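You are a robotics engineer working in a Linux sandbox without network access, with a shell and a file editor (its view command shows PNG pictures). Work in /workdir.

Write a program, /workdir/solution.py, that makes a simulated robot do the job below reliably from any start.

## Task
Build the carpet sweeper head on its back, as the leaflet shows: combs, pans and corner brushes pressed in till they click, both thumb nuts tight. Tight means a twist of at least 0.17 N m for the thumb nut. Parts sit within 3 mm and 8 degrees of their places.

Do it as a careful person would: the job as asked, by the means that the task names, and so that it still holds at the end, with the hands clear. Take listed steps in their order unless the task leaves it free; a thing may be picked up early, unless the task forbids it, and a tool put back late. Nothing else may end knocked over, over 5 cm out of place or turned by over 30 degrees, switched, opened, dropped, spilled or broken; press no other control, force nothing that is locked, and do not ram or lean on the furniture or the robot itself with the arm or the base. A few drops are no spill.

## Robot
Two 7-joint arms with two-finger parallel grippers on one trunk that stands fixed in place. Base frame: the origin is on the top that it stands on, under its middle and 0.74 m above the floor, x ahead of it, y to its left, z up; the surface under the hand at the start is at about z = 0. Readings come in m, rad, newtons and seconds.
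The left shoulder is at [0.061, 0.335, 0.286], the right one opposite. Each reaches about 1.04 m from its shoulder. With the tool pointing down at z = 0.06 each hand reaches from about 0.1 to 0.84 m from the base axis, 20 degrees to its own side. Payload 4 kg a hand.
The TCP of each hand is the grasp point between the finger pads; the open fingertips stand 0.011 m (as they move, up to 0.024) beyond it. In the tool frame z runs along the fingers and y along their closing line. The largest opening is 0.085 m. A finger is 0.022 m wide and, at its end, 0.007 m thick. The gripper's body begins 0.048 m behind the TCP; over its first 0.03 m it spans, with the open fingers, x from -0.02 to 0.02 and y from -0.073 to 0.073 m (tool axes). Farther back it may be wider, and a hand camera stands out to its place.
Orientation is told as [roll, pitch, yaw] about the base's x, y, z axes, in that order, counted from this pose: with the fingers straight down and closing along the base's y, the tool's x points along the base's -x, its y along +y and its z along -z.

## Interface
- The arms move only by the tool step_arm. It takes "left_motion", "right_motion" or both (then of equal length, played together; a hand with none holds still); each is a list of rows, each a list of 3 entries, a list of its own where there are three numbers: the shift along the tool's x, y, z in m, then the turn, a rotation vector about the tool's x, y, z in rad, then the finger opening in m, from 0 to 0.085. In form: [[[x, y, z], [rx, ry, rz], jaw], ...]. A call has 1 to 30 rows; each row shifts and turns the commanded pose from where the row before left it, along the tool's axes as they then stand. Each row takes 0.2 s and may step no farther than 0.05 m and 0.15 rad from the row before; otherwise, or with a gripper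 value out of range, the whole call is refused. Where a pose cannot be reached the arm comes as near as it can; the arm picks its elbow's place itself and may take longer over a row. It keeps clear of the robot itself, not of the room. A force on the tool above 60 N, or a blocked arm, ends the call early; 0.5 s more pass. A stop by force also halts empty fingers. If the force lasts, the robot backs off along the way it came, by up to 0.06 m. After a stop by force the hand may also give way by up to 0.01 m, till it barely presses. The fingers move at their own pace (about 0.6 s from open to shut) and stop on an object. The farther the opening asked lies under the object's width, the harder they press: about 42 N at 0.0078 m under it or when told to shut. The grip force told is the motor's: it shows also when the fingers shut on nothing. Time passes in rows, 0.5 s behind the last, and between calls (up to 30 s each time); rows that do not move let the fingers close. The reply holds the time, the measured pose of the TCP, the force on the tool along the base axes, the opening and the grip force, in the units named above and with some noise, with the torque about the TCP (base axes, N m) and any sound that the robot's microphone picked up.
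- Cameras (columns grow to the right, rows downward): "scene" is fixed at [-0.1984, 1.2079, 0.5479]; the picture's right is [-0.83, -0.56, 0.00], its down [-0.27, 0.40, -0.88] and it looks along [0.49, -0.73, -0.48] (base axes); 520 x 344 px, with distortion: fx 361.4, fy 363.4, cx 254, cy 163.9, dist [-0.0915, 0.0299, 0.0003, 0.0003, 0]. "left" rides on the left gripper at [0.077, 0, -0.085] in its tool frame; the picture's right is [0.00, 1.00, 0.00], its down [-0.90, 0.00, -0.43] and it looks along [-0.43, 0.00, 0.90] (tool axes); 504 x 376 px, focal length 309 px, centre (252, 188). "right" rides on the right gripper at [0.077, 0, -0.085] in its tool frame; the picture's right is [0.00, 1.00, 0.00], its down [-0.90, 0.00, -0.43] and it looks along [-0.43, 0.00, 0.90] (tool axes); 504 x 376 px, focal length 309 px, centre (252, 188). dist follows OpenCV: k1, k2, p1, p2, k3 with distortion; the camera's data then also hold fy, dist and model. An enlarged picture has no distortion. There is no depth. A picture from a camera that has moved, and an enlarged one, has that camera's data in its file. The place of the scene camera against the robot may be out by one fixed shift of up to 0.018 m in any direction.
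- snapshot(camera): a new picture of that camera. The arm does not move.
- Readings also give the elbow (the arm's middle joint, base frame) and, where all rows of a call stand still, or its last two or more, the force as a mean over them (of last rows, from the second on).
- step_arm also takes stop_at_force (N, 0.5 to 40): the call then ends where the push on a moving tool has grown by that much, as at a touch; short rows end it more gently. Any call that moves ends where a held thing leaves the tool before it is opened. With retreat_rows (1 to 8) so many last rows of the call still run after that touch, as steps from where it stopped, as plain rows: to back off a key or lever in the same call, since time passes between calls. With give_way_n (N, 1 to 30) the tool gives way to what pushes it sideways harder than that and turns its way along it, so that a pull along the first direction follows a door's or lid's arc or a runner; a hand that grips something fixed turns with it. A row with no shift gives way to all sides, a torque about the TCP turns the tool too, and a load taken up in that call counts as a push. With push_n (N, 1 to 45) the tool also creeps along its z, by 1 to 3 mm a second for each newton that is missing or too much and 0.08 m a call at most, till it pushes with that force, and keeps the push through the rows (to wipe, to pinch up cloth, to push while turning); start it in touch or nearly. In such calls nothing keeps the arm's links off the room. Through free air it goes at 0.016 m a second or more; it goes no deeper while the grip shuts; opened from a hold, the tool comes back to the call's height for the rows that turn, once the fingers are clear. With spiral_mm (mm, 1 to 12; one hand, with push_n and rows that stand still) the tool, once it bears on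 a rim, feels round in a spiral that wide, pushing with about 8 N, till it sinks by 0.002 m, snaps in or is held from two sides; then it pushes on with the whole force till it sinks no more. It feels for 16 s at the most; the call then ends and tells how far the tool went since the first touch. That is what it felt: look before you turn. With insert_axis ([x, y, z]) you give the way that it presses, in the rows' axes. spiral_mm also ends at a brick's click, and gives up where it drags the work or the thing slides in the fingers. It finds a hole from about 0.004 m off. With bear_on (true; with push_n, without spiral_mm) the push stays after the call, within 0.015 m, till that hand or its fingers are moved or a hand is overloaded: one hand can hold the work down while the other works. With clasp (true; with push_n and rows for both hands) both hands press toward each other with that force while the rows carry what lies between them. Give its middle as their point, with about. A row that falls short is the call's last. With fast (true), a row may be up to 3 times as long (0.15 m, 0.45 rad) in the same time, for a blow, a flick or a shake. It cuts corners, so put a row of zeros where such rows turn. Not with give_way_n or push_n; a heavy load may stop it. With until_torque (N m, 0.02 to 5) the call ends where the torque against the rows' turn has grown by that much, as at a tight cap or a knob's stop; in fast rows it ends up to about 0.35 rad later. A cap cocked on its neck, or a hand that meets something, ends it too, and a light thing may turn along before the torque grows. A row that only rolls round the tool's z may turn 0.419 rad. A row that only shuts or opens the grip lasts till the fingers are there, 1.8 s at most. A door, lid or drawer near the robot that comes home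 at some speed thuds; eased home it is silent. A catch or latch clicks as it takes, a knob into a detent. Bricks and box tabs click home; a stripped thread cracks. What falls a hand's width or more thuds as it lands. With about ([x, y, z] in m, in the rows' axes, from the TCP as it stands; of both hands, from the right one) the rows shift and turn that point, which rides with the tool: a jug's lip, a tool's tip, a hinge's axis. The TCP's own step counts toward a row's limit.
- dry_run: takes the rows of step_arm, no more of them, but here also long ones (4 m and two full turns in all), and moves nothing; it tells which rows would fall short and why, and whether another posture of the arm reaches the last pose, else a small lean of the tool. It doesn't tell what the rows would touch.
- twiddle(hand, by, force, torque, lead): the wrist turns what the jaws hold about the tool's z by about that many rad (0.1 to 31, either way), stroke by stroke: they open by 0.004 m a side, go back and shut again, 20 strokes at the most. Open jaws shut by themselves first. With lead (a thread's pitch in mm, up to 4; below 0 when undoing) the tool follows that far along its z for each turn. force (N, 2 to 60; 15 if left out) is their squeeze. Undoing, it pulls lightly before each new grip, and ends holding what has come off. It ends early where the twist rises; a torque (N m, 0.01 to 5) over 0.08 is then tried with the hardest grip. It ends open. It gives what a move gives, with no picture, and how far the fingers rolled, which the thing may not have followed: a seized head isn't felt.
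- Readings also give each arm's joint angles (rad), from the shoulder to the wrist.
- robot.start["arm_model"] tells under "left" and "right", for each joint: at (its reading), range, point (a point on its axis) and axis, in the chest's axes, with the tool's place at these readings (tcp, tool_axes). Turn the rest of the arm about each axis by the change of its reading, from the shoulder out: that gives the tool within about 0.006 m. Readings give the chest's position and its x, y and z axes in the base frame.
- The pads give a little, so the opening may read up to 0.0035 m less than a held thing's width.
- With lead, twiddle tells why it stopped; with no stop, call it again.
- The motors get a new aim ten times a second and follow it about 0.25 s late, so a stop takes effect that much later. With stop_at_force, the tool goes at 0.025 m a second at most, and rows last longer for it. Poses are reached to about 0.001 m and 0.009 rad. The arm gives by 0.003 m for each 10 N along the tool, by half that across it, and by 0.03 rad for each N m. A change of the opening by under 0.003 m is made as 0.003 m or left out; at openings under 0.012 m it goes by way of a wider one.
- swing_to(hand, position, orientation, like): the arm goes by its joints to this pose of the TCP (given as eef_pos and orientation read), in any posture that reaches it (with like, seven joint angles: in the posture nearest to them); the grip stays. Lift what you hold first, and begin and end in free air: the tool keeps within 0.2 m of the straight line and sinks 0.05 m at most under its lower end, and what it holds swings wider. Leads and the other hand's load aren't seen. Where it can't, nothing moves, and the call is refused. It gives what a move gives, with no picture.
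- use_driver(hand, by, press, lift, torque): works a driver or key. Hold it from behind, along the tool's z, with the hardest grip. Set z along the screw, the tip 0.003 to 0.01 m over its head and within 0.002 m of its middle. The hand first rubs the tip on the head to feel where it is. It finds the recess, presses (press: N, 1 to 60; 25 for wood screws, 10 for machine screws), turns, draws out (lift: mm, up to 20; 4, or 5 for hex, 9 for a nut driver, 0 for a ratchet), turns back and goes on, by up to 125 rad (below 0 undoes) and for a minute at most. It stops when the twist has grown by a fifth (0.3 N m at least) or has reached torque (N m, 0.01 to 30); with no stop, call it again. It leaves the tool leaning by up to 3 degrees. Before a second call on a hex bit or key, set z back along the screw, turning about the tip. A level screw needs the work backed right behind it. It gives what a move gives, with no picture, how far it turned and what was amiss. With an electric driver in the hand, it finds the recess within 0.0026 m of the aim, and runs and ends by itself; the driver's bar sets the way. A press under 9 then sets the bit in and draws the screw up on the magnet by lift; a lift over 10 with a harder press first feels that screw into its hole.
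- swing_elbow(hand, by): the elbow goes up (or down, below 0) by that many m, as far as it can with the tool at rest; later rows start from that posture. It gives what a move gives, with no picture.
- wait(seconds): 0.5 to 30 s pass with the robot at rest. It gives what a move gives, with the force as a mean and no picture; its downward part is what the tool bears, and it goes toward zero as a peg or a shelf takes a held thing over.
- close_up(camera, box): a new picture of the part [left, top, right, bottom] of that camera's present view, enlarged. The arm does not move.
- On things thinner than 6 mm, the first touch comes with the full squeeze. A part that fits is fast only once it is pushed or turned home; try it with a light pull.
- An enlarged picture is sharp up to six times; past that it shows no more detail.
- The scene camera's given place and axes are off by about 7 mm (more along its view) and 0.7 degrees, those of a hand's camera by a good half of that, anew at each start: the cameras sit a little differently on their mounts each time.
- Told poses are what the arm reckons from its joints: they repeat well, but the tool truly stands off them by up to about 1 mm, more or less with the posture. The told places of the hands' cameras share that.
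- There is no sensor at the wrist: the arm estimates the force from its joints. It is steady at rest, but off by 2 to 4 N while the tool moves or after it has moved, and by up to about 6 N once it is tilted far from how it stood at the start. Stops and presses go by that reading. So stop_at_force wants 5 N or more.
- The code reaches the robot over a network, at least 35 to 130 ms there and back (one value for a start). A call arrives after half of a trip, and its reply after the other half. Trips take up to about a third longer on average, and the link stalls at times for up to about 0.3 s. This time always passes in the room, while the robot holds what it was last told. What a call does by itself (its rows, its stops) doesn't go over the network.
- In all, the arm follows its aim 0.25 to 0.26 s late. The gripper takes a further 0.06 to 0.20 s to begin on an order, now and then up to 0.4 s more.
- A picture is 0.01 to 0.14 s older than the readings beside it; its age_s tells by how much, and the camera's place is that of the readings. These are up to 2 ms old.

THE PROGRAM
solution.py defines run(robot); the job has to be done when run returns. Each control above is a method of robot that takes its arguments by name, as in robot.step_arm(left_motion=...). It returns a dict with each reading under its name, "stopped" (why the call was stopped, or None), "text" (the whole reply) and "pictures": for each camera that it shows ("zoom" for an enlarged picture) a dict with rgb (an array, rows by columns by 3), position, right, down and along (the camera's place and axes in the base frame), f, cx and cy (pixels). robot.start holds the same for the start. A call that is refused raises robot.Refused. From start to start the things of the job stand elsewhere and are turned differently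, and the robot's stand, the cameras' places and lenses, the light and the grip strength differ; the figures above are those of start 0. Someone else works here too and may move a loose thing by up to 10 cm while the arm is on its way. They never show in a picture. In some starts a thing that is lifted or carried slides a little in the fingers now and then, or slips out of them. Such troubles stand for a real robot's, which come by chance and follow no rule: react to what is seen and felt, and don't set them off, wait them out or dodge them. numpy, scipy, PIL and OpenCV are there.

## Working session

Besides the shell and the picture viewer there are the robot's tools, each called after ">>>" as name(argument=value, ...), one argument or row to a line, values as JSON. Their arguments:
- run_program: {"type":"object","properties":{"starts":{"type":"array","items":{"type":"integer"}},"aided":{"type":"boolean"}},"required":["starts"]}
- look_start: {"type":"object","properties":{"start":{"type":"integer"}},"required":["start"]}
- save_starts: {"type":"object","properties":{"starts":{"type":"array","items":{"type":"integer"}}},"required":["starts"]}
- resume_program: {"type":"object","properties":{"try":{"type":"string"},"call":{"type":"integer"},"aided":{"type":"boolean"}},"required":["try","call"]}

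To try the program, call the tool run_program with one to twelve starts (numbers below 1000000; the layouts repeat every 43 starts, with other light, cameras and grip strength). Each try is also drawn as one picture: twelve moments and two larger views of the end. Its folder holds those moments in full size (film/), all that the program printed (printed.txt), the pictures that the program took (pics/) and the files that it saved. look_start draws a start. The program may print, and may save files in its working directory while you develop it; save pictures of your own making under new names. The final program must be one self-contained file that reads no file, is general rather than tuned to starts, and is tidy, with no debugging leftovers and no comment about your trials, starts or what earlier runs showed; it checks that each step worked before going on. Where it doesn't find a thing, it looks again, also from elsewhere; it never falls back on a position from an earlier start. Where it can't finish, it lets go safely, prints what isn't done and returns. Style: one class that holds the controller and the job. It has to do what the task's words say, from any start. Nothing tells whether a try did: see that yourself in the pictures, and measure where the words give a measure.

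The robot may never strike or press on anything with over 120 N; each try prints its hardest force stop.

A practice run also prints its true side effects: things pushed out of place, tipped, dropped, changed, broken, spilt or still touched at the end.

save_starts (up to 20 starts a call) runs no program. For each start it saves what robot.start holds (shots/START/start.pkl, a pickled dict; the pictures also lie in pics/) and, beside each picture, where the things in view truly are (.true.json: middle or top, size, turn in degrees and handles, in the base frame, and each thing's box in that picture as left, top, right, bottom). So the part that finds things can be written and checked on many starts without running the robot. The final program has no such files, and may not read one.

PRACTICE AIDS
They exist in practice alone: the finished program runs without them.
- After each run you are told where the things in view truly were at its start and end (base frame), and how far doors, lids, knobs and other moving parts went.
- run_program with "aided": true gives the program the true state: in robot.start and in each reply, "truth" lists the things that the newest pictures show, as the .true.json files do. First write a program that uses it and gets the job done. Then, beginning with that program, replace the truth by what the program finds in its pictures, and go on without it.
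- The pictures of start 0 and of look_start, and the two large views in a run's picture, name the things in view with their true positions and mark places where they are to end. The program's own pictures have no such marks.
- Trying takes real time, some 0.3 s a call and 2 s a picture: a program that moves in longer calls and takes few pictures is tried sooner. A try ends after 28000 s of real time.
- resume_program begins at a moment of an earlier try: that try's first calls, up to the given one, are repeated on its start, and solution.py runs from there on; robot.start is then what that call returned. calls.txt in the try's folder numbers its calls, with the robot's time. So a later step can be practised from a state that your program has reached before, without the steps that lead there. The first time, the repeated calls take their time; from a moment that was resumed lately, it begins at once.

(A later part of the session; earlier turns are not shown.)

```bash
cd /workdir; cat src/1_geom.py src/3_vision.py
```

```text
"""Build a carpet sweeper head with two arms, in the order of its leaflet.

Every thing is modelled by boxes and cylinders. It is found by its colour and measured by
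fitting the model's edges to a hand camera's picture. A held part and its seat are measured
in the same picture, so that the errors of camera and arm drop out. Lengths are in metres,
those of the models in millimetres; a pose is a 4 x 4 matrix.
"""
from contextlib import suppress
from functools import lru_cache, partial
from itertools import product
from types import SimpleNamespace as Record

import cv2
import numpy as np
from numpy.linalg import inv, norm
from scipy.optimize import linear_sum_assignment
from scipy.spatial import cKDTree
from scipy.spatial.transform import Rotation

MM = 0.001
PI = np.pi
BOTH = (-1, 1)
HANDS = ("left", "right")
OTHER = {"left": "right", "right": "left"}
SIDE = {"left": 1, "right": -1}


# ---------------------------------------------------------------- poses

def pose(position=(0, 0, 0), turn=(0, 0, 0)):
    result = np.eye(4)
    result[:3, :3] = cv2.Rodrigues(np.array(turn, float))[0]
    result[:3, 3] = position
    return result


def shift(x=0.0, y=0.0, z=0.0):
    return pose((x, y, z))


def spin(x=0.0, y=0.0, z=0.0):
    return pose(turn=(x, y, z))


def apply(frame, points):
    return np.asarray(points) @ frame[:3, :3].T + frame[:3, 3]


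def turn_of(frame):
    return Rotation.from_matrix(frame[:3, :3]).as_rotvec()


def wrap(angle):
    return (angle + PI) % (2 * PI) - PI


def gap(a, b):
    """Distance between two poses as seen from above."""
    return norm(a[:2, 3] - b[:2, 3])


def upright(frame):
    """The pose at that place and heading that stands flat on the table."""
    return pose((*frame[:2, 3], 0), (0, 0, np.arctan2(frame[1, 0], frame[0, 0])))


def plumb(tool):
    """The tool's frame, turned about the closing line so that its z points as nearly down as it can."""
    return tool @ spin(y=np.arctan2(-tool[2, 0], -tool[2, 2]))


DOWN = spin(x=PI)
READING_ZERO = spin(y=PI)
NOMINAL_MOUNT = shift(0.0768, 0, -0.0846) @ spin(y=-0.445) @ spin(z=PI / 2)


# ---------------------------------------------------------------- solids

def box(x0, x1, y0, y1, z0, z1, round_about=-1):
    return [min(x0, x1), min(y0, y1), min(z0, z1), max(x0, x1), max(y0, y1), max(z0, z1), round_about]


def post(x, y, radius, z0, z1):
    return box(x - radius, x + radius, y - radius, y + radius, z0, z1, 2)


def axle(radius, x0, x1):
    return box(x0, x1, -radius, radius, -radius, radius, 0)


def solid(blocks):
    """The union of boxes and cylinders."""
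    blocks = np.array(blocks, float)
    low, high, axis = blocks[:, :3] * MM, blocks[:, 3:6] * MM, blocks[:, 6].astype(int)
    return Record(middle=(low + high) / 2, half=(high - low) / 2, axis=axis, low=low.min(0), high=high.max(0),
                  radial=(axis[:, None] >= 0) & (np.arange(3) != axis[:, None]),
                  radius=norm(np.maximum(-low.min(0), high.max(0))))


def distance(shape, points):
    """Signed distance from each point to the solid."""
    offset = np.abs(points[:, None] - shape.middle)
    beyond = offset - shape.half
    is_round = shape.axis >= 0
    if is_round.any():
        radial = shape.radial[is_round]
        rim = norm(offset[:, is_round] * radial, axis=2) - (shape.half[is_round] * radial).max(1)
        end = (beyond[:, is_round] * ~radial).sum(2)
        beyond[:, is_round] = np.stack([rim, end, np.full_like(rim, -1)], 2)
    return (norm(np.maximum(beyond, 0), axis=2) + np.minimum(beyond.max(2), 0)).min(1)


def passages(shape, points, ends, grow):
    """Where the line from each point (0) to its end (1) enters and leaves each block; NaN where it misses."""
    half = np.maximum(shape.half + grow, 0.1 * MM)
    start = (points[:, None] - shape.middle) / half
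    way = (ends - points)[:, None] / half + 1e-9
    a = (way * way * shape.radial).sum(2) + 1e-12
    b = (start * way * shape.radial).sum(2)
    square = b * b - a * ((start * start * shape.radial).sum(2) - 1)
    root = np.sqrt(np.maximum(square, 0))
    enter = np.maximum((-start / way - 1 / np.abs(way)).max(2), (-b - root) / a)
    leave = np.minimum((-start / way + 1 / np.abs(way)).min(2), (-b + root) / a)
    return np.where((square > 0) & (leave > enter), (enter, leave), np.nan)


def crosses(shape, points, eye, grow=-0.05 * MM, behind=False):
    """Whether the solid lies between each point and the eye (or, with behind, anywhere on that line)."""
    enter, leave = passages(shape, points, eye, grow)
    return (np.isfinite(enter) if behind else (leave > 0) & (enter < 1)).any(1)


def spaced(length, step):
    """Evenly spread values within -1..1, about a step apart on that length."""
    count = max(1, round(length / step))
    return (2 * np.arange(count) + 1) / count - 1


def modelled(blocks, step, holes=(), tinted=None, edgeless=()):
    """A solid with samples of its convex edges, and of the inside of its first (tinted) blocks."""
    shape, unit, rows = solid([*blocks, *edgeless]), np.eye(3), []
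    shape.step, shape.edged = step * MM, len(blocks)
    for middle, half, axis in zip(shape.middle[:len(blocks)], shape.half, shape.axis):
        for k in range(3) if axis < 0 else [axis]:
            along, a, b = unit[k], unit[(k + 1) % 3], unit[(k + 2) % 3]
            if axis < 0:
                rows += [(middle + half * (t * along + i * a + j * b), along, a, b)
                         for t in spaced(2 * half[k], shape.step) for i in BOTH for j in BOTH]
                continue
            for angle in PI * spaced(max(2 * PI * half @ a, 10 * shape.step), shape.step):
                out = np.cos(angle) * a + np.sin(angle) * b
                rows += [(middle + half * (out + i * along), np.cross(along, out), out, along) for i in BOTH]
    points, tangents, a, b = np.array(rows).transpose(1, 0, 2)
    filled = sum(distance(shape, points + 0.15 * MM * (i * a + j * b)) < 0 for i in BOTH for j in BOTH)
    shape.points, shape.tangents = points[filled == 1], tangents[filled == 1]
    for radius, z in holes:
        angle = PI * spaced(24, 1)
        out = np.c_[np.cos(angle), np.sin(angle), 0 * angle]
        shape.points = np.r_[shape.points, (radius * out + [0, 0, z]) * MM]
        shape.tangents = np.r_[shape.tangents, np.cross([0, 0, 1], out)]
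    cloud = np.random.default_rng(0).uniform(shape.low, shape.high, (3000, 3))
    shape.filling = cloud[distance(solid([*blocks[:tinted], *edgeless]), cloud) < -0.6 * MM][:80]
    return shape


def edges_seen(shape, eye):
    """Points and tangents of the edges and cylinder flanks that show from the eye."""
    points, tangents = [shape.points], [shape.tangents]
    for middle, half, axis, radial in zip(shape.middle[:shape.edged], shape.half, shape.axis, shape.radial):
        towards, radius = (eye - middle) * radial, (half * radial).max()
        if axis < 0 or norm(towards) < 1.2 * radius:
            continue
        along, cosine = np.eye(3)[axis], radius / norm(towards)
        line = middle + cosine ** 2 * towards + np.outer(spaced(2 * half[axis], shape.step), half * along)
        aside = cosine * np.sqrt(1 - cosine ** 2) * np.cross(along, towards)
        points += [line + aside, line - aside]
        tangents += [np.tile(along, (2 * len(line), 1))]
    points, tangents = np.vstack(points), np.vstack(tangents)
    shown = ~crosses(shape, points, eye)
    return points[shown], tangents[shown]


def skin(shape, step):
    """Points on the surface of a solid, for clearance checks."""
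    found = []
    for middle, half, radial in zip(shape.middle, shape.half, shape.radial):
        grid = np.stack(np.meshgrid(*[np.linspace(-1, 1, 2 + int(2 * h / step)) for h in half]), -1).reshape(-1, 3)
        grid = grid[np.abs(grid).max(1) == 1]
        grid /= np.where(radial, np.maximum(1, norm(grid * radial, axis=1))[:, None], 1)
        found.append(middle + half * grid)
    return np.vstack(found)


# ---------------------------------------------------------------- pictures

def make_view(picture, tool, mount, opening):
    image = cv2.GaussianBlur(picture["rgb"].astype(np.float32), (0, 0), 0.7)
    return Record(image=image, tool=tool, camera=tool @ mount, f=picture["f"], masks={},
                  centre=np.array([picture["cx"], picture["cy"]]) - 0.5,
                  hand=(gripper(round(opening / MM)).shape, tool))


def project(view, points):
    local = (points - view.camera[:3, 3]) @ view.camera[:3, :3]
    return local[..., :2] / np.maximum(local[..., 2:], 0.01) * view.f + view.centre


def rays(view, pixels):
    flat = (pixels - view.centre) / view.f
    return np.c_[flat, np.ones(len(flat))] @ view.camera[:3, :3].T


def on_level(view, pixels, z):
    """Where the pixels' rays meet the level z."""
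    way, eye = rays(view, pixels), view.camera[:3, 3]
    return eye + way * ((z - eye[2]) / np.minimum(way[:, 2:], -0.05))


def in_frame(view, pixels, border=3):
    return ((pixels > border) & (pixels < np.array(view.image.shape[1::-1]) - 1 - border)).all(-1)


def sample(image, pixels, outside=None):
    border = cv2.BORDER_REPLICATE if outside is None else cv2.BORDER_CONSTANT
    return cv2.remap(image, np.clip(pixels, -9, 9999).astype(np.float32), None, cv2.INTER_LINEAR,
                     borderMode=border, borderValue=outside or 0)


def covered(view, points, blockers, grow=1.2 * MM):
    """Whether each point is hidden by one of the (shape, pose) pairs."""
    hidden = np.zeros(len(points), bool)
    for shape, frame in blockers:
        back = inv(frame)
        hidden |= crosses(shape, apply(back, points), apply(back, view.camera[:3, 3]), grow)
    return hidden


def depth_map(view, solids, grow=0.0):
    """For each pixel, the depth of the nearest of the (shape, pose) pairs; infinite where there is none."""
    rows, columns = view.image.shape[:2]
    grid = np.mgrid[1:rows:3, 1:columns:3][::-1].transpose(1, 2, 0)
    eye, ways = view.camera[:3, 3], rays(view, grid.reshape(-1, 2))
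    depth = np.full(len(ways), np.inf)
    for shape, frame in solids:
        near = norm(np.cross(ways, frame[:3, 3] - eye), axis=1) < (shape.radius + grow) * norm(ways, axis=1)
        enter = passages(shape, apply(inv(frame), [eye]), apply(inv(frame), eye + ways[near]), grow)[0]
        depth[near] = np.minimum(depth[near], np.where(enter > 0, enter, np.inf).min(1))
    return cv2.resize(depth.reshape(grid.shape[:2]).astype(np.float32), (columns, rows),
                      interpolation=cv2.INTER_NEAREST)


def colour_mask(view, colour):
    """1 where the picture has that colour, 0 where it has not, and NaN behind the fingers."""
    if not view.masks:
        image = view.image
        light = image.max(2)
        plain = (light - image.min(2) < 0.3 * light) & (light > 0.7 * np.percentile(light, 70))
        grey = np.median(image[plain], axis=0) if plain.sum() > 500 else np.full(3, 140.0)
        tint = (image / grey).astype(np.float32)
        hue, strength, value = cv2.split(cv2.cvtColor(tint, cv2.COLOR_RGB2HSV))
        vivid = strength * value > 0.05
        around = cv2.morphologyEx(cv2.blur(value, (3, 3)), cv2.MORPH_CLOSE, patch(view, 0.045))
        red = vivid & ((hue < 14) | (hue > 340)) & (strength > 0.38)
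        green = (hue > 75) & (hue < 170) & (strength > 0.17) & (strength * value > 0.035)
        excess_green, nearby = np.maximum(tint[..., 1] - tint[..., [0, 2]].max(2), 0), np.ones((11, 11))
        fingers = np.isfinite(depth_map(view, [view.hand], 1.5 * MM))
        masks = {
            "red": red | (strength > 0.3) & cv2.morphologyEx(np.uint8(red), cv2.MORPH_CLOSE, patch(view, 0.12)),
            "yellow": vivid & (hue > 36) & (hue < 68) & (strength > np.clip(1.5 - value, 0.16, 0.55)),
            "wood": vivid & (hue > 15) & (hue < 43) & (strength > 0.27),
            "green": green,
            "greenness": 1.5 * excess_green / (cv2.dilate(excess_green, nearby)
                                               + 0.06 * cv2.dilate(value, nearby) + 0.01),
            "tufted": cv2.morphologyEx(green | speckled(view, value, strength < 0.45, green),
                                       cv2.MORPH_CLOSE, disc(view, 0.008)),
            "blue": vivid & (hue > 195) & (hue < 235) & (strength > 0.38),
            "dark": (value < 0.62 * around) & (strength * value < 0.13),
            "inked": (strength > 0.3) | (value < 0.6 * around),
            "bare": (strength < 0.22) & (value > 0.7 * around),
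            "bristly": solidified((mottling(value, disc(view, 0.007), 0.02) > 0.22)
                                  & (hue > 8) & (hue < 42) & (strength > 0.25),
                                  disc(view, 0.005), disc(view, 0.014)),
            "grey": solidified(edged(view, value) & (strength < 0.22) & (value > 0.25 * around),
                               disc(view, 0), disc(view, 0.007))}
        view.masks = {name: np.where(fingers, np.nan, mask).astype(np.float32) for name, mask in masks.items()}
    return view.masks[colour]


def patch(view, width, form=cv2.MORPH_RECT):
    """A square of pixels that is about that wide on the table."""
    return cv2.getStructuringElement(form, (max(3, int(width * view.f / view.camera[2, 3]) | 1),) * 2)


def disc(view, width):
    return patch(view, width, cv2.MORPH_ELLIPSE)


def speckled(view, value, pale, body):
    """Where the picture is speckled as by tufts of bristles, on a body or not; from afar they show as corners only."""
    if view.camera[2, 3] > 0.31:
        speckle = np.sqrt(np.abs(cv2.cornerMinEigenVal(value, 5))) > 0.028 * (cv2.blur(value, (5, 5)) + 0.05)
        return cv2.erode(cv2.morphologyEx(np.uint8(speckle & pale), cv2.MORPH_OPEN, disc(view, 0.016)), disc(view, 0))
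    least = np.where(cv2.dilate(np.uint8(body), disc(view, 0.036)), 0.1, 0.2)
    tufts = pale & (mottling(value, disc(view, 0.005), 0.07) > least)
    return solidified(tufts | body, disc(view, 0.003), disc(view, 0.01))


def mottling(value, grain, floor):
    """How strongly light and dark alternate within the size of that grain."""
    high, low = (cv2.morphologyEx(value, way, grain) for way in (cv2.MORPH_CLOSE, cv2.MORPH_OPEN))
    return (high - low) / (high + floor)


def edged(view, value):
    """Where sharp edges lie close together, as they do on a wheel but not on the table of the same colour."""
    detail = np.abs(value - cv2.GaussianBlur(value, (0, 0), 1.6))
    sharp = detail > np.maximum(0.022 * (value + 0.15), 5 * np.percentile(detail, 35))
    return cv2.erode(solidified(sharp, disc(view, 0.014), disc(view, 0.008)), np.ones((3, 3)))


def solidified(mask, gaps, specks):
    """The mask with gaps of one size filled and specks of another taken away."""
    return cv2.morphologyEx(cv2.morphologyEx(np.uint8(mask), cv2.MORPH_CLOSE, gaps), cv2.MORPH_OPEN, specks)


def search(score, spread, count=1000, rounds=4):
    """Random search around zero that narrows down on the best trials; score(trials, fineness)."""
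    random = np.random.default_rng(1)
    best = np.zeros((1, len(spread)))
    for k in range(rounds):
        noise = random.normal(size=(count, len(spread))) * spread * (0.6 * 0.45 ** k if k else 1.2)
        trials = np.r_[best, best[random.integers(len(best), size=count)] + noise]
        scores = score(trials, 0.5 ** k)
        best = trials[np.argsort(-scores)[:max(3, 24 >> k)]]
    return best[0], scores.max()


def visible_edges(shape, frame, view, blockers, outline):
    """Points on the edges of a solid or a tracing that are in sight, and the direction across each edge."""
    eye = apply(inv(frame), view.camera[:3, 3])
    is_tracing = not hasattr(shape, "middle")
    points, tangents = (shape.points, shape.tangents) if is_tracing else edges_seen(shape, eye)
    keep = in_frame(view, project(view, apply(frame, points)))
    keep[keep] = ~covered(view, apply(frame, points[keep]), blockers)
    points, across = points[keep], np.cross(tangents[keep], points[keep] - eye)
    across /= norm(across, axis=1, keepdims=True) + 1e-12
    if outline and not is_tracing:
        ahead, back = (crosses(shape, points + s * 0.7 * MM * across, eye, behind=True) for s in (1, -1))
        points, across = points[ahead != back], (across * np.where(ahead, -1, 1)[:, None])[ahead != back]
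    return apply(frame, points), across @ frame[:3, :3].T


def edge_model(shape, frame, view, about, blockers, outline):
    """The model's visible edge points in the picture: pixels, normals, their change with the pose, px per m."""
    world, across = visible_edges(shape, frame, view, blockers, outline)
    normals = (across @ view.camera[:3, :3])[:, :2]
    length = norm(normals, axis=1, keepdims=True) + 1e-9
    scale = view.f / ((world - view.camera[:3, 3]) @ view.camera[:3, 2:3]) / length
    local = across @ about[:3, :3]
    slopes = np.c_[local, np.cross(apply(inv(about), world), local)] * scale
    return project(view, world), normals / length, slopes, scale[:, 0]


def edge_profiles(image, pixels, normals, offsets):
    """Contrast across each edge point at these offsets; in a mask, the fall from inside to outside."""
    image = image if image.ndim == 3 else cv2.GaussianBlur(image, (3, 3), 0.8)
    step = offsets[1] - offsets[0]
    line = np.r_[offsets[0] - step, offsets, offsets[-1] + step]
    spots = pixels[:, None] + line[:, None] * normals[:, None]
    along = (normals[:, ::-1] * [1, -1])[:, None]
    values = sum(sample(image, spots + k * along) for k in (-1.7, 0, 1.7)) / 3
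    fall = values[:, :-2] - values[:, 2:]
    return norm(fall, axis=2) if image.ndim == 3 else 60 * np.maximum(np.nan_to_num(fall), 0)


def edge_peaks(image, pixels, normals):
    """Strength and offset of the edges that cross each normal near its point."""
    offsets = np.arange(-7, 7.1, 0.5)
    contrast = edge_profiles(image, pixels, normals, offsets)
    left, middle, right = contrast[:, :-2], contrast[:, 1:-1], contrast[:, 2:]
    return (middle * ((middle >= left) & (middle >= right) & (middle > 3)),
            offsets[1:-1] + 0.25 * (right - left) / np.maximum(2 * middle - left - right, 1e-3))


def nearest_edges(peaks, places, expected, slack):
    """For each point, the strength of the best edge near the expected offset, and how far it lies from there."""
    misses = np.clip(places - expected[:, None], -20, 20)
    pick = np.arange(len(peaks)), (np.sqrt(peaks) * np.exp(-(misses / slack[:, None]) ** 2)).argmax(1)
    return peaks[pick], np.where(peaks[pick] > 0, misses[pick], 0)


def trace(shape, frame, view, blockers):
    """A tracing of a thing: all the edges that the picture shows on it, laid onto its solid."""
    slopes = np.stack([cv2.Sobel(view.image, -1, 1, 0), cv2.Sobel(view.image, -1, 0, 1)], -1)
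    rows, columns = np.nonzero(cv2.Canny(*np.moveaxis(slopes, -1, 0).astype(np.int16).copy(), 25, 50, L2gradient=True))
    pixels, slopes = np.c_[columns, rows].astype(float), slopes[rows, columns]
    normals = slopes[np.arange(len(rows)), norm(slopes, axis=2).argmax(1)]
    normals /= norm(normals, axis=1, keepdims=True)
    misses = nearest_edges(*edge_peaks(view.image, pixels, normals), 0 * rows, 1 + 0 * rows)[1]
    way, eye = rays(view, pixels + misses[:, None] * normals), view.camera[:3, 3]
    depth = np.fmin.reduce(passages(shape, apply(inv(frame), [eye]), apply(inv(frame), eye + way), 0.6 * MM)[0], 1)
    points, tangents = eye + way * depth[:, None], np.cross(way, normals @ view.camera[:3, :2].T)
    keep = np.isfinite(depth) & (np.abs(misses) < 1)
    keep[keep] = ~covered(view, points[keep], [view.hand, *blockers])
    return Record(points=apply(inv(frame), points[keep]), tangents=tangents[keep] @ frame[:3, :3])


def align(shape, frame, views, spread, about=None, blockers=(), colour=None):
    """Fit a model's edges to one picture or several, or its outline to where they show a colour.

    spread is the doubt about the pose: three shifts and three turns in the frame about.
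    Gives the fitted pose and the share of the model's edge points that lie on an edge (NaN if too few show).
    Edges in the rarest direction count extra, so that the ends of a long part hold it lengthwise.
    """
    about = pose(frame[:3, 3]) if about is None else about
    images = [colour_mask(view, colour) if colour else view.image for view in views]
    spread, change, share = np.array(spread, float), np.zeros(6), 0.0

    def moved():
        return about @ pose(change[:3], change[3:]) @ inv(about) @ frame

    for doubt in (1.0, 0.25, 0.0):
        models = [edge_model(shape, moved(), view, about, [view.hand, *blockers], bool(colour)) for view in views]
        scans = [(image, *model[:2]) for image, model in zip(images, models) if len(model[0])]
        _, normals, slopes, scale = map(np.concatenate, zip(*models))
        if len(normals) < 15:
            return frame, np.nan
        rare = (normals @ np.linalg.eigh(normals.T @ normals)[1][:, 0]) ** 4 + 1e-9
        weights = 1 + rare / rare.mean()
        if np.percentile(norm(slopes * spread * doubt, axis=1), 90) > 1:
            change += best_overlay(scans, slopes, weights, spread, doubt, change)
        if doubt < 1:
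            change, hits = snap_to_edges(scans, slopes, scale, spread, change)
            share = np.average(hits, weights=weights)
    return moved(), share


def best_overlay(scans, slopes, weights, spread, doubt, change):
    """The change of pose that lays the most edge points on contrast."""
    some = slice(None, None, 1 + len(slopes) // 500)
    slopes, weights = slopes[some], np.float32(weights[some] / weights[some].sum())
    wander = np.percentile(norm(slopes * spread * doubt, axis=1), 90)
    step = max(1.0, wander / 20)
    count = int(3 * wander / step) + 4
    contrast = np.vstack([edge_profiles(*scan, step * np.arange(-count, count + 1)) for scan in scans])[some]
    contrast = (contrast / (contrast + 25)).astype(np.float32)
    starts = np.arange(len(slopes)) * (2 * count + 1)

    def score(trials, fineness):
        width = int(0.3 * wander * fineness / step) | 1
        table = cv2.blur(cv2.dilate(contrast, np.ones((1, width), np.uint8)), (width, 1))
        table[:, [0, -1]] = 0
        index = np.clip(trials @ slopes.T / step + count + 0.5, 0, 2 * count).astype(int)
        return table.ravel()[index + starts] @ weights - 0.003 * (((change + trials) / spread) ** 2).sum(1)

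    return search(score, spread * doubt)[0]


def snap_to_edges(scans, slopes, scale, spread, start):
    """Robust least squares on the nearest strong edges. Gives the change of pose, and which points lie on an edge."""
    peaks, places = map(np.vstack, zip(*(edge_peaks(*scan) for scan in scans)))
    tolerance = np.maximum(0.7, 0.3 * MM * scale)
    change = start.copy()
    for slack in (3, 2, 1.5, 1, 1, 1):
        strength, miss = nearest_edges(peaks, places, slopes @ (change - start), 2 * slack * tolerance)
        weight = strength / (strength + 10) / (1 + (miss / (slack * tolerance)) ** 2) / tolerance ** 2
        weight *= min(1, 150 / len(slopes))
        change += np.linalg.solve((slopes.T * weight) @ slopes + np.diag(spread ** -2),
                                  slopes.T @ (weight * miss) - change / spread ** 2)
    return change, (strength > 5) & (np.abs(miss) < 1.5 * tolerance)
```

```bash
cd /workdir; cat src/4_finding.py; cat dev/brief.py dev/crop.py dev/show.py dev/tru.py dev/lib.py
```

```text
# ---------------------------------------------------------------- finding things

COLOURS = {"housing": "red", "rack": "wood", "cradle": "wood", "comb": "yellow", "pan": "blue", "wheel": "grey",
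           "roller": "bristly", "guard": "dark", "nut": "yellow", "brush": "tufted"}
TILTS = {"comb": (0, 1.728), "brush": (0, PI / 2, PI), "nut": (0, PI / 2, PI)}
ALIKE = {"comb": ("nut",), "nut": ("comb",), "wheel": ("guard", "brush"), "guard": ("wheel", "roller")}
ON_TABLE = (0.004, 0.004, 0.0005, 0.003, 0.003, 0.03)
PROPPED = (0.002, 0.002, 0.002, 0.05, 0.05, 0.05)


def new_thing(kind, frame, base=None, seat=None, lost=False, propped=False):
    """A thing on the table, on a base or propped anyhow; with its seat, and the places where it was missed."""
    return Record(kind=kind, frame=frame, base=base, seat=seat, lost=lost, propped=propped, mistaken=[])


def resting(kind, tilt=0.0):
    """The pose of a thing that rests on the table at the origin, tipped about its x."""
    points = apply(spin(x=tilt), SKINS[kind])
    low, high = points.min(0), points.max(0)
    return shift(0, -(low[1] + high[1]) / 2, -low[2]) @ spin(x=tilt)


def levelled(kind, frame):
    """The resting pose nearest to that pose."""
    rest = max((resting(kind, s * tilt) for tilt in TILTS.get(kind, [0]) for s in BOTH),
               key=lambda rest: rest[2, :3] @ frame[2, :3])
    return upright(frame @ inv(rest)) @ rest


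def laid_flat(kind, frame):
    """The resting pose that a part at that pose, or at one that looks the same, is nearest to."""
    return min((levelled(kind, same) for same in frame @ SYMMETRIES[kind]), key=lambda flat: apart(kind, flat, frame))


def apart(kind, a, b):
    """How far a part at one pose stands out from itself at another."""
    return distance(BULKS[kind], apply(inv(a) @ b, SKINS[kind][::7])).max()


def contents(kind, frame):
    """Kind and pose of the parts that a full holder bears."""
    if kind == "rack":
        return [("wheel", frame @ shift(x * MM, 0, 0.030)) for x in RACK_SLOTS]
    return [("roller", frame @ shift(0, s * 0.036, 0.028)) for s in BOTH if kind == "cradle"]


def placed(trials, points):
    """The points, turned and shifted on the table by each trial (x, y, yaw)."""
    flat = (points[:, 0] + 1j * points[:, 1]) * np.exp(1j * trials[:, 2:]) + trials[:, :1] + 1j * trials[:, 1:2]
    return np.stack([flat.real, flat.imag, np.broadcast_to(points[:, 2], flat.shape)], -1)


def coverage(views, colour, points):
    """For each set of points, the share of their sightings that show the colour."""
    total = count = 0
    for view in views:
        values = sample(colour_mask(view, colour), project(view, points), outside=np.nan)
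        total, count = total + np.nansum(values, -1), count + np.isfinite(values).sum(-1)
    return total / np.maximum(count, 0.8 * points.shape[-2])


def best_places(views, colour, inside, outside, trials, spread, turns=(0,)):
    """Near the best trial, turned each way, the place where only the inside points show the colour."""
    def score(some):
        return coverage(views, colour, placed(some, inside)) - 0.7 * coverage(views, colour, placed(some, outside))

    for start in trials[score(trials).argmax()] + np.outer(turns, (0, 0, 1)):
        change, best = search(lambda some, _: score(start + some), np.array(spread), count=200)
        x, y, yaw = start + change
        yield pose((x, y, 0), (0, 0, yaw)), best


@lru_cache(maxsize=None)
def probes(kind, tilt):
    """Points within a resting thing, and points on the table around it."""
    rest, shape = resting(kind, tilt), SHAPES[kind]
    reach = shape.radius + 0.02
    ground = np.random.default_rng(0).uniform((-reach, -reach, 0), (reach, reach, 0), (4000, 3))
    outline = apply(rest, SKINS[kind])[:, :2]
    away = cKDTree(outline).query(ground[:, :2])[0]
    return apply(rest, shape.filling), ground[(away > 0.004) & (away < 0.011)][:60]


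def shown_share(view, points):
    """The share of the points that lie in the picture and not behind the fingers."""
    return np.isfinite(sample(colour_mask(view, "red"), project(view, points)[None], outside=np.nan)).mean()


def sightings(kind, views, tilts, others, near=None, within=0.0):
    """Things of a kind that rest on the table beside the others, the likeliest first.

    With near, only those within that distance of this pose.
    """
    shape, colour, random, found = SHAPES[kind], COLOURS[kind], np.random.default_rng(2), []
    size = np.sort(shape.high - shape.low)
    for view in views:
        mask = cv2.morphologyEx(np.uint8(colour_mask(view, colour) == 1), cv2.MORPH_CLOSE,
                                patch(view, 0.018 if kind == "rack" else 0.004))
        count, labels, stats, _ = cv2.connectedComponentsWithStats(mask)
        areas = stats[:, cv2.CC_STAT_AREA] * (view.camera[2, 3] / view.f) ** 2 / (size[1] * size[2])
        for label in np.flatnonzero((areas > 0.08) & (areas < 12) & (np.arange(count) > 0)):
            pixels = random.permutation(np.argwhere(labels == label)[:, ::-1])[:500]
            spots = on_level(view, pixels, size[0] / 2)
            spots = spots[~covered(view, spots, bulks(others), grow=0.002)]
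            if near is not None:
                spots = spots[norm(spots[:, :2] - near[:2, 3], axis=1) < within + shape.radius]
            for _ in range(3):
                spots = spots[~covered(view, spots, bulks(found), grow=0.006)]
                if areas[label] * len(spots) < (0.2 if areas[label] > 0.5 else 0.06) * len(pixels):
                    break
                thing = max((fit for tilt in tilts for fit in fit_blob(kind, views, tilt, spots, random)),
                            key=lambda fit: fit.quality, default=None)
                if thing is None or thing.quality < 0.3:
                    break
                found.append(thing)
    found = [thing for thing in found if near is None or gap(thing.frame, near) < within]
    found = [thing for thing in found if stands_free(thing, views, others)]
    found.sort(key=lambda thing: -thing.quality)
    return [a for k, a in enumerate(found) if not any(overlap(a, b) for b in found[:k])]


def stands_free(thing, views, others):
    """Whether a sighting is more than a piece of some other thing."""
    points = apply(thing.frame, SHAPES[thing.kind].filling)
    return not any(overlap(thing, other, -0.002) for other in others) and any(
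        shown_share(view, points) > 0.3 and covered(view, points, bulks(others)).mean() < 0.5 for view in views)


def overlap(a, b, grow=0.004):
    points = apply(inv(b.frame) @ a.frame, SHAPES[a.kind].filling)
    return np.mean(distance(BULKS[b.kind], points) < grow) > 0.15


def bulks(things):
    return [(BULKS[thing.kind], thing.frame) for thing in things]


def fit_blob(kind, views, tilt, spots, random):
    """Lay a resting thing over the spots of a coloured blob, in each way that gives about the same outline."""
    shape, colour = SHAPES[kind], COLOURS[kind]
    shares = [shown_share(view, spots) for view in views]
    views = [views[k] for k in np.argsort(shares)[::-1][:3] if shares[k] > 0]
    trials = np.c_[spots[random.integers(len(spots), size=700), :2], random.uniform(-PI, PI, 700)]
    turns = (0, PI / 2) if kind == "housing" else (0, PI) if 0 < tilt < PI else (0,)
    for place, score in best_places(views, colour, *probes(kind, tilt), trials,
                                    (0.15 * shape.radius,) * 2 + (0.12,), turns):
        if score > 0.35:
            frame = place @ resting(kind, tilt)
            shown = [shown_share(view, apply(frame, shape.filling)) for view in views]
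            fits = [measure(kind, frame, view, 2.5, [(SHAPES[part], at) for part, at in contents(kind, frame)])
                    for view, share in zip(views, shown) if share >= 0.9 * max(shown)]
            frame, quality = max(fits, key=lambda fit: np.nan_to_num(fit[1]))
            yield Record(kind=kind, frame=frame, quality=np.nan_to_num(quality) * likeness(kind, frame, views))


def measure(kind, frame, view, doubt, blockers):
    """Fit a resting thing, first to its colour's outline and then to its edges; gives pose and share of edges."""
    spread = np.multiply(ON_TABLE, (doubt, doubt, 1, 1, 1, doubt))
    frame, outline = align(BULKS[kind], frame, [view], spread, None, blockers, COLOURS[kind])
    frame, edges = fit_edges(kind, frame, [view], np.multiply(ON_TABLE, 0.5), blockers)
    weight = {"wheel": 0, "roller": 0, "housing": 0.3}.get(kind, 0.5)
    return frame, edges if np.isnan(outline) else weight * outline + (1 - weight) * edges


def fit_edges(kind, frame, views, spread, blockers, about=None):
    """Fit a thing to its edges; a brush to the outline of its green body or, where its tufts hide that, to theirs."""
    if kind != "brush":
        return align(SHAPES[kind], frame, views, spread, about, blockers)
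    eyes = apply(inv(frame), [view.camera[:3, 3] for view in views])
    oblique = [view for view, eye in zip(views, eyes) if eye[2] < 0.96 * norm(eye)]
    if oblique:
        return align(SHAPES[kind], frame, oblique, spread, about, blockers, "greenness")
    return align(BULKS[kind], frame, views, spread, about, blockers, "tufted")


def best_fit(kind, guesses, view, blockers, about=None, margin=0.0):
    """Of the fits from several guesses, each a pose and its spread, the one that has the most edges in place.

    A later guess has to win by that margin.
    """
    fits = [fit_edges(kind, frame, [view], spread, blockers, about) for frame, spread in guesses]
    return fits[max(range(len(fits)), key=lambda k: fits[k][1] - margin * k)]


def likeness(kind, frame, views):
    """How well the colours within a thing's outline bear it out, from 0 to 1."""
    filling = apply(frame, SHAPES[kind].filling)[None]
    share = coverage(views, COLOURS[kind], filling)[0]
    if kind == "brush":
        share *= min(1, 0.6 + 4 * max(coverage([view], "green", filling)[0] for view in views))
        share *= min(1, 1.3 - coverage(views, "dark", filling)[0])
    return share


def evidence(kind, view, things):
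    """What a picture shows of that kind's colour beside the known things, in blobs, and how far these things are."""
    alike = [thing for thing in things if thing.kind not in SHAPES or thing.kind in (kind, *ALIKE.get(kind, ()))]
    known = solidified(np.isfinite(depth_map(view, bulks(alike), 0.002)), disc(view, 0.02), disc(view, 0))
    mask = np.where(known, np.nan, colour_mask(view, COLOURS[kind]))
    count, labels = cv2.connectedComponents(solidified(mask == 1, disc(view, 0.004), disc(view, 0)))
    size = np.sort(SHAPES[kind].high - SHAPES[kind].low)
    blobs = [np.argwhere(labels == label)[:, ::-1] for label in range(1, count)]
    blobs = [blob for blob in blobs if len(blob) * (view.camera[2, 3] / view.f) ** 2 > 0.1 * size[0] * size[2]]
    return Record(view=view, mask=mask, blobs=blobs, depth=np.minimum(depth_map(view, bulks(things), -0.001), 9),
                  outside=cv2.distanceTransform(np.uint8(mask == 0), cv2.DIST_L2, 3))


def blob_near(seen, point, reach):
    """The pixels of those blobs whose middles lie about within reach of a point."""
    eye = seen.view.camera[:3, 3]
    away = np.array([norm(blob.mean(0) - project(seen.view, point)) * norm(point - eye) / seen.view.f
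                     for blob in seen.blobs])
    return np.vstack([np.zeros((0, 2))] + [blob for blob, far in zip(seen.blobs, away) if far < reach])


def misfit(kind, frames, seen, blob, tolerance):
    """For each pose, how much of the part would show where its colour doesn't, plus how much of the blob is left."""
    view, cloud = seen.view, SHAPES[kind].filling
    points = cloud @ frames[:, :3, :3].transpose(0, 2, 1) + frames[:, None, :3, 3]
    pixels, depth = project(view, points).astype(np.float32), (points - view.camera[:3, 3]) @ view.camera[:3, 2]
    scale = depth.mean(1, keepdims=True) / view.f / tolerance
    astray = sample(seen.outside, pixels, outside=0) * (depth < sample(seen.depth, pixels)) * scale
    some = blob[::1 + len(blob) // 50].astype(np.float32)
    spare = np.sqrt(np.maximum(((pixels ** 2).sum(2)[..., None] - 2 * pixels @ some.T).min(1)
                               + (some ** 2).sum(1), 0)) * scale
    return (2 * (astray / (1 + astray)).mean(1) + (spare / (3 + spare)).sum(1) / max(1, len(some))
            + np.maximum(0.001 - points[..., 2].min(1), 0) / (10 * tolerance))


def outlined(kind, sights, starts, rounds):
    """From these poses, narrow down on the one at which a part best covers the blobs of (evidence, blob) pairs."""
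    random, shape = np.random.default_rng(4), SHAPES[kind]
    middle, frames = shift(*shape.filling.mean(0)), starts
    extent = norm(np.cross(np.eye(3)[:, None], shape.filling - middle[:3, 3]), axis=2).max(1)
    for step in 0.0008 * 1.45 ** np.arange(rounds)[::-1]:
        costs = sum(misfit(kind, frames, *sight, 2 * step) for sight in sights)
        frames = frames[np.argsort(costs)[:3 + int(2500 * step)]]
        noise = np.tile(np.eye(4), (400, 1, 1))
        noise[:, :3, :3] = Rotation.from_rotvec(random.normal(size=(400, 3)) * step / extent).as_matrix()
        noise[:, :3, 3] = random.normal(size=(400, 3)) * 0.6 * step
        frames = np.r_[frames, random.choice(frames, 400) @ middle @ noise @ inv(middle)]
    return frames[0]


def first_guesses(kind, point):
    """Poses of a part around a point, half of them nearly level."""
    random, shape = np.random.default_rng(5), SHAPES[kind]
    angles = random.uniform(-PI, PI, (2000, 3))
    angles[:1000, :2] = np.round(angles[:1000, :2] * (2 / PI, 0.3)) * PI / 2
    frames = np.tile(np.eye(4), (len(angles), 1, 1))
    frames[:, :3, :3] = Rotation.from_euler("xyz", angles).as_matrix()
    frames[:, :3, 3] = point + random.normal(size=angles.shape) * (0.2 * shape.radius, 0.2 * shape.radius, 0.015)
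    return frames @ shift(*-shape.filling.mean(0))


def agreement(kind, frame, sights):
    """How well a part at that pose and the blobs cover each other, from 0 to 1."""
    shares, shape = [], SHAPES[kind]
    for seen, blob in sights:
        view, points = seen.view, apply(frame, shape.filling)
        pixels, eye = project(view, points)[None], view.camera[:3, 3]
        shown = (points - eye) @ view.camera[:3, 2] < sample(seen.depth, pixels)[0]
        inside = sample(seen.mask.astype(np.float32), pixels, outside=np.nan)[0, shown]
        ends = apply(inv(frame), eye + rays(view, blob[::1 + len(blob) // 200]))
        explained = crosses(BULKS[kind], ends, apply(inv(frame), eye), 0.0015)
        shares.append((np.nansum(inside) / max(15, np.isfinite(inside).sum(), 0.7 * len(inside)),
                       explained.sum() / max(1, len(ends))))
    return np.mean(shares, axis=0).prod()


def strays(kind, view, things):
    """Places where a picture may show a part of that kind that is none of the things, each with its likelihood."""
    seen = evidence(kind, view, things)
    for blob in sorted(seen.blobs, key=len, reverse=True)[:8]:
        point = on_level(view, blob, 0.025).mean(0)
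        sights = [(seen, blob_near(seen, point, 0.1 if kind == "roller" else 0.002))]
        frame = outlined(kind, sights, first_guesses(kind, point)[::2], 6)
        edges = fit_edges(kind, frame, [view], np.multiply(PROPPED, 2), bulks(things))[1]
        yield Record(frame=pose(point), quality=(np.nan_to_num(edges) + agreement(kind, frame, sights)) / 2)


def identify(kind, views, point, things, niches):
    """The pose of a part near a point, from close pictures: lying on the table, in one of the niches, or propped."""
    def refined(frame, propped):
        spread = np.multiply(PROPPED, 1.5) if propped else ON_TABLE
        frame = fit_edges(kind, frame, views, spread, bulks(things))[0]
        option = new_thing(kind, frame if propped else levelled(kind, frame), propped=propped)
        edges = [fit_edges(kind, option.frame, [view], np.divide(spread, 4), bulks(things))[1] for view in views]
        sunk = np.mean(clearance(apply(option.frame, SKINS[kind]), things) < -0.001)
        option.quality = (np.mean(np.nan_to_num(edges)) + agreement(kind, option.frame, sights)) / 2 - 2 * sunk
        option.rank = (option.quality + 0.02 * option.frame[2, 2] - 0.06 * propped
                       + right_way_up(kind, option.frame, views))
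        return option

    shape, middle, options = SHAPES[kind], shift(*SHAPES[kind].filling.mean(0)), []
    sights = [(seen, blob_near(seen, point, shape.radius + 0.012))
              for seen in (evidence(kind, view, things) for view in views)]
    rough = outlined(kind, sights, first_guesses(kind, point), 9)
    for turn in VARIANTS[kind]:
        frame = outlined(kind, sights, (rough @ middle @ turn @ inv(middle))[None], 1 if kind == "wheel" else 5)
        options.append(refined(max(frame @ FLIPS[kind], key=lambda flipped: flipped[2, 2]), True))
        options.append(refined(laid_flat(kind, options[-1].frame), False))
    options += [refined(niche.frame, True) for niche in niches if gap(niche.frame @ middle, rough @ middle) < 0.02]
    best = max(options, key=lambda option: option.rank)
    found = min((niche for niche in niches if niche.base and apart(kind, niche.frame, best.frame) < 0.0022),
                key=lambda niche: apart(kind, niche.frame, best.frame), default=best)
    found.quality = best.quality
    return found


def right_way_up(kind, frame, views):
    """A bonus for a brush whose body lies where the green is; it shows mostly green only from below."""
    if kind != "brush":
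        return 0
    filling = SHAPES[kind].filling
    body, tufts = (coverage(views, "green", apply(frame, filling[side * (filling[:, 2] - 0.01) > 0])[None])[0]
                   for side in BOTH)
    return 0.3 * (body - tufts + frame[2, 2] * (0.65 - (body + tufts) / 2))


def find_leaflet(views, housing):
    """The leaflet stands behind the housing; its nine red drawings give its place."""
    def face(across, up):
        return np.array([(-0.097 + 0.55 * u, a, 0.835 * u) for a in across for u in up])

    drawings = face([y + d for y in (-0.135, 0, 0.135) for d in (-0.025, 0, 0.025)],
                    [u + d for u in (0.047, 0.122, 0.214) for d in (-0.008, 0.008)])
    margins = np.r_[face((-0.205, -0.069, 0.069, 0.205), np.linspace(0.01, 0.26, 8)),
                    face(np.linspace(-0.2, 0.2, 9), (0.003, 0.085, 0.17, 0.27))]
    behind = np.add((*housing[:2, 3], 0), (0.31, 0, 0))
    trials = np.random.default_rng(3).uniform(-1, 1, (3000, 3)) * (0.15, 0.15, 0.5) + behind
    return next(best_places(views, "inked", drawings, margins, trials, (0.02, 0.02, 0.08)))[0]


import sys,re,glob
d=sorted(glob.glob(f'/workdir/runs/*_start{sys.argv[1]}'))[-1] if '_' not in sys.argv[1] else '/workdir/runs/'+sys.argv[1]
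a=int(sys.argv[2]) if len(sys.argv)>2 else 0; b=int(sys.argv[3]) if len(sys.argv)>3 else 10**6; c=0
for l in open(d+'/log.txt'):
    m=re.match(r'c(\d+)',l); c=int(m[1]) if m else c
    if not a<=c<=b: continue
    l=l.rstrip().replace("the force on the tool changed by as much as was asked; the commanded pose now lies on the row's line, as far along as the tool got","TOUCH").replace('stopped in row','row').replace(' (left hand)','').replace(' (right hand)','').replace('; the commanded pose is now the measured one','')
    l=re.sub(r' +',' ',l)
    if len(sys.argv)>4 and not re.search(sys.argv[4],l): continue
    print(l[:400] if m or l[:1]=='#' else f'  {l[:200]}')
import sys; sys.path.insert(0,'/workdir/dev')
from lib import *
# crop.py start kind halfwidth scale cols ids
s,kind,h,k,cols=sys.argv[1],sys.argv[2],int(sys.argv[3]),float(sys.argv[4]),int(sys.argv[5]); ims=[]
for a in sys.argv[6:]:
  r=a.rstrip('r').split('-')
  for i in range(int(r[0]),int(r[-1])+1):
    v=load(s,i); f=[x for x in v.fits if x[0]==kind]
    c=project(v,f[-1][1][:3,3]) if f else np.array([252,188]); x0=int(np.clip(c[0]-h,0,504-2*h)); y0=int(np.clip(c[1]-h,0,376-2*h))
    im=cv2.resize(np.clip((v.rgb[y0:y0+2*h,x0:x0+2*h,::-1]/255.)**.7*290,0,255).astype('u1'),None,fx=k,fy=k,interpolation=cv2.INTER_CUBIC)
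    if not a.endswith('r'):
      for kd,F,q,px in v.fits:
        for p in np.round((px-[x0,y0]+.5)*k-.5).astype(int):
            if (p>=0).all() and (p<len(im)-1).all(): im[p[1]:p[1]+2,p[0]:p[0]+2]=(255,255,0) if kd!=kind else (255,0,255)
    cv2.putText(im,f"{i} {v.meta['who'][:12]}",(2,12),0,.45,(255,255,255),1); ims.append(im)
mont(ims,cols)
import sys,pickle,cv2,numpy as np,glob
# show.py run cols scale ids...
d=glob.glob(f'/workdir/runs/*{sys.argv[1]}')[-1] if not sys.argv[1][0].isdigit() or '_' in sys.argv[1] else sorted(glob.glob(f'/workdir/runs/*_start{sys.argv[1]}'))[-1]
cols=int(sys.argv[2]);k=float(sys.argv[3]);ims=[]
for a in sys.argv[4:]:
  r=a.rstrip('r').split('-')
  for i in range(int(r[0]),int(r[-1])+1):
    im=cv2.resize(cv2.imread(f'{d}/v{i:03}.png'),None,fx=k,fy=k,interpolation=cv2.INTER_CUBIC if k>1 else cv2.INTER_AREA); m,fits=pickle.load(open(f'{d}/v{i:03}.pkl','rb'))
    if not a.endswith('r'):
      for kind,f,q,px in fits:
        for p in np.round((px+.5)*k-.5).astype(int): im[p[1],p[0]]=(255,255,0) if kind in('housing','rack','cradle') else (255,0,255) if kind in('comb','nut') else (0,255,255)
    cv2.putText(im,f"{i} {m['who']} "+' '.join(f'{x[0]}{x[2]:.2f}' for x in fits),(2,10),0,.4,(255,255,255),1); ims.append(im)
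while len(ims)%cols: ims.append(ims[0]*0)
cv2.imwrite('/workdir/v/a.png',np.vstack([np.hstack(ims[i:i+cols]) for i in range(0,len(ims),cols)]))
import sys,pickle
# tru.py RUN name views
for a in sys.argv[3:]:
  r=a.split('-')
  for i in range(int(r[0]),int(r[-1])+1):
    m,_=pickle.load(open(f'/workdir/runs/{sys.argv[1]}/v{i:03}.pkl','rb'))
    print(i,m['who'][:24],*[f"{t['name'][-6:]}{[round(x*1e3) for x in t['centre']]}y{t['yaw']:.0f}t{t.get('tilt')}" for t in m['truth'] if any(n in t['name'] for n in sys.argv[2].split(','))])
import glob,pickle,time,sys,os
for _f in sorted(glob.glob('/workdir/src/[0-9]*.py')): exec(compile(open(_f).read(),_f,'exec')) if _f[13]<'6' else None
np.set_printoptions(precision=2,suppress=True,linewidth=200)
def oldview(f,mount=NOMINAL_MOUNT):
    p,tr=pickle.load(open(f,'rb')); T=np.eye(4); T[:3,3],T[:3,:3]=p['tool']
    v=make_view(p,T,mount,0.085); v.truth=tr; v.rgb=p['rgb']; return v
def draw(im,view,shape,T,col=(0,255,255),k=1,blockers=None):
    px=edge_model(shape,T,view,T,[view.hand] if blockers is None else blockers,False)[0]
    for q in np.round((px+.5)*k-.5).astype(int): im[q[1],q[0]]=col
def canvas(view,k=1): return cv2.resize(np.ascontiguousarray(view.rgb[:,:,::-1]),None,fx=k,fy=k,interpolation=cv2.INTER_CUBIC)
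def mont(ims,cols,out='/workdir/v/a.png'):
    ims=list(ims)
    while len(ims)%cols: ims.append(ims[0]*0)
    cv2.imwrite(out,np.vstack([np.hstack(ims[i:i+cols]) for i in range(0,len(ims),cols)]))
def calview(s,h,i):
    v=oldview(f'/workdir/runs/007_start{s}/s_{h}{i}.pkl'); T0=v.tool; v.camera=NOMINAL_MOUNT
    T,q=align(OPEN_PADS,np.eye(4),v,[.004]*3+[.007]*3,about=NOMINAL_MOUNT,blockers=[]); v.camera=T0@inv(T)@NOMINAL_MOUNT; return v
def rundir(s): return sorted(glob.glob(f'/workdir/runs/*_start{s}'))[-1] if '_' not in str(s) else f'/workdir/runs/{s}'
def load(s,i):
    d=rundir(s); m,fits=pickle.load(open(f'{d}/v{i:03}.pkl','rb')); rgb=cv2.imread(f'{d}/v{i:03}.png')[:,:,::-1]
    v=make_view(dict(rgb=rgb,f=m['f'],cx=m['cx'],cy=m['cy']),*m['args']); v.rgb=rgb; v.meta=m; v.fits=fits
    v.things=[Record(kind=k,frame=f) for k,f in m['things']]; v.held={h:x and Record(**x) for h,x in m['held'].items()}; return v
def state(s,i):
    """things, held, housing, overview, views of a run at view i"""
    v=load(s,i); st=v.meta['state']; S=[x for step in LEAFLET for x in step]; T=[Record(**t) for t in st['T']]; g=lambda L,i: None if i is None else L[i]
    for t in T: t.base,t.seat,t.goal=g(T,t.base),g(S,t.seat),g(S,t.goal)
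    ov=[load(s,k) for k in range(1,9)]
    for k,o in enumerate(ov): o.camera=o.tool@st['mount']['left' if k<4 else 'right']
    return Record(view=v,things=T[:st['n']],held={h:g(T,i) for h,i in st['held'].items()},housing=T[st['housing']],home=st['home'],overview=ov,mount=st['mount'])
```

```bash
cd /workdir; python3 dev/tru.py 035_start8 brush,guard,head,hous 100 104 106 108 110 112 114 116 118 120 | cut -c1-420; python3 dev/show.py 035_start8 3 1 104-115r
```

```text
100 take/grip/_lk ousing[276, 268, 30]y-87t0 roller[150, 557, 28]y-71t11  guard[271, 367, 48]y-86t0 roller[218, 580, 28]y-71t11  guard[281, 169, 48]y-102t0 h comb[477, 352, 19]y-101t0 h comb[446, 145, 5]y84t99  brush[399, -32, 14]y-27t90
104 examine/look_at/_lk ousing[276, 268, 30]y-87t0 roller[150, 557, 28]y-71t11  guard[271, 367, 48]y-86t0 roller[218, 580, 28]y-71t11  guard[281, 169, 48]y-102t0 h comb[477, 352, 19]y-101t0 h comb[446, 145, 5]y84t99  brush[399, -32, 14]y-27t90
106 _dev/take/_lk ousing[276, 268, 30]y-87t0 roller[150, 557, 28]y-71t11  guard[271, 367, 48]y-86t0 roller[218, 580, 28]y-71t11  guard[281, 169, 48]y-102t0 h comb[477, 352, 19]y-101t0 h comb[446, 145, 5]y84t99  brush[399, -32, 14]y-27t90
108 _dev/take/_lk ousing[276, 268, 30]y-87t0 roller[150, 557, 28]y-71t11  guard[271, 367, 48]y-86t0 roller[218, 580, 28]y-71t11  guard[281, 169, 48]y-102t0 h comb[477, 352, 19]y-101t0 h comb[446, 145, 5]y84t99  brush[438, 528, 10]y-38t0
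110 take/grip/_lk ousing[276, 268, 30]y-87t0 roller[150, 557, 28]y-71t11  guard[271, 367, 48]y-86t0 roller[218, 580, 28]y-71t11  guard[281, 169, 48]y-102t0 h comb[477, 352, 19]y-101t0 h comb[446, 145, 5]y84t99  brush[438, 528, 10]y-38t0
112 insert/take_aim/_lk ousing[276, 268, 30]y-87t0 roller[150, 557, 28]y-71t11  guard[271, 367, 48]y-86t0 roller[218, 580, 28]y-71t11  guard[281, 169, 48]y-102t0 h comb[477, 352, 19]y-101t0 h comb[446, 145, 5]y84t99  brush[350, 407, 67]y45t1
114 _dev/take/_lk ousing[275, 266, 30]y-87t0 roller[150, 557, 28]y-71t11  guard[269, 365, 48]y-86t0 roller[218, 580, 28]y-71t11  guard[280, 167, 48]y-101t0 h comb[477, 352, 19]y-101t0 h comb[446, 145, 5]y84t99  brush[348, 405, 54]y48t0
116 _dev/take/_lk ousing[275, 266, 30]y-87t0 roller[150, 557, 28]y-71t11  guard[269, 365, 48]y-86t0 roller[218, 580, 28]y-71t11  guard[280, 167, 48]y-101t0 h comb[477, 352, 19]y-101t0 h comb[446, 145, 5]y84t99  brush[348, 405, 54]y48t0
118 take/grip/_lk ousing[275, 266, 30]y-87t0 roller[150, 557, 28]y-71t11  guard[269, 365, 48]y-86t0 roller[218, 580, 28]y-71t11  guard[280, 167, 48]y-101t0 h comb[477, 352, 19]y-101t0 h comb[446, 145, 5]y84t99  brush[348, 405, 54]y48t0
120 insert/take_aim/_lk ousing[275, 266, 30]y-87t0 roller[150, 557, 28]y-71t11  guard[269, 365, 48]y-86t0 roller[218, 580, 28]y-71t11  guard[280, 167, 48]y-101t0 h comb[477, 352, 19]y-101t0 h comb[446, 145, 5]y84t99  brush[348, 405, 54]y48t0
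```

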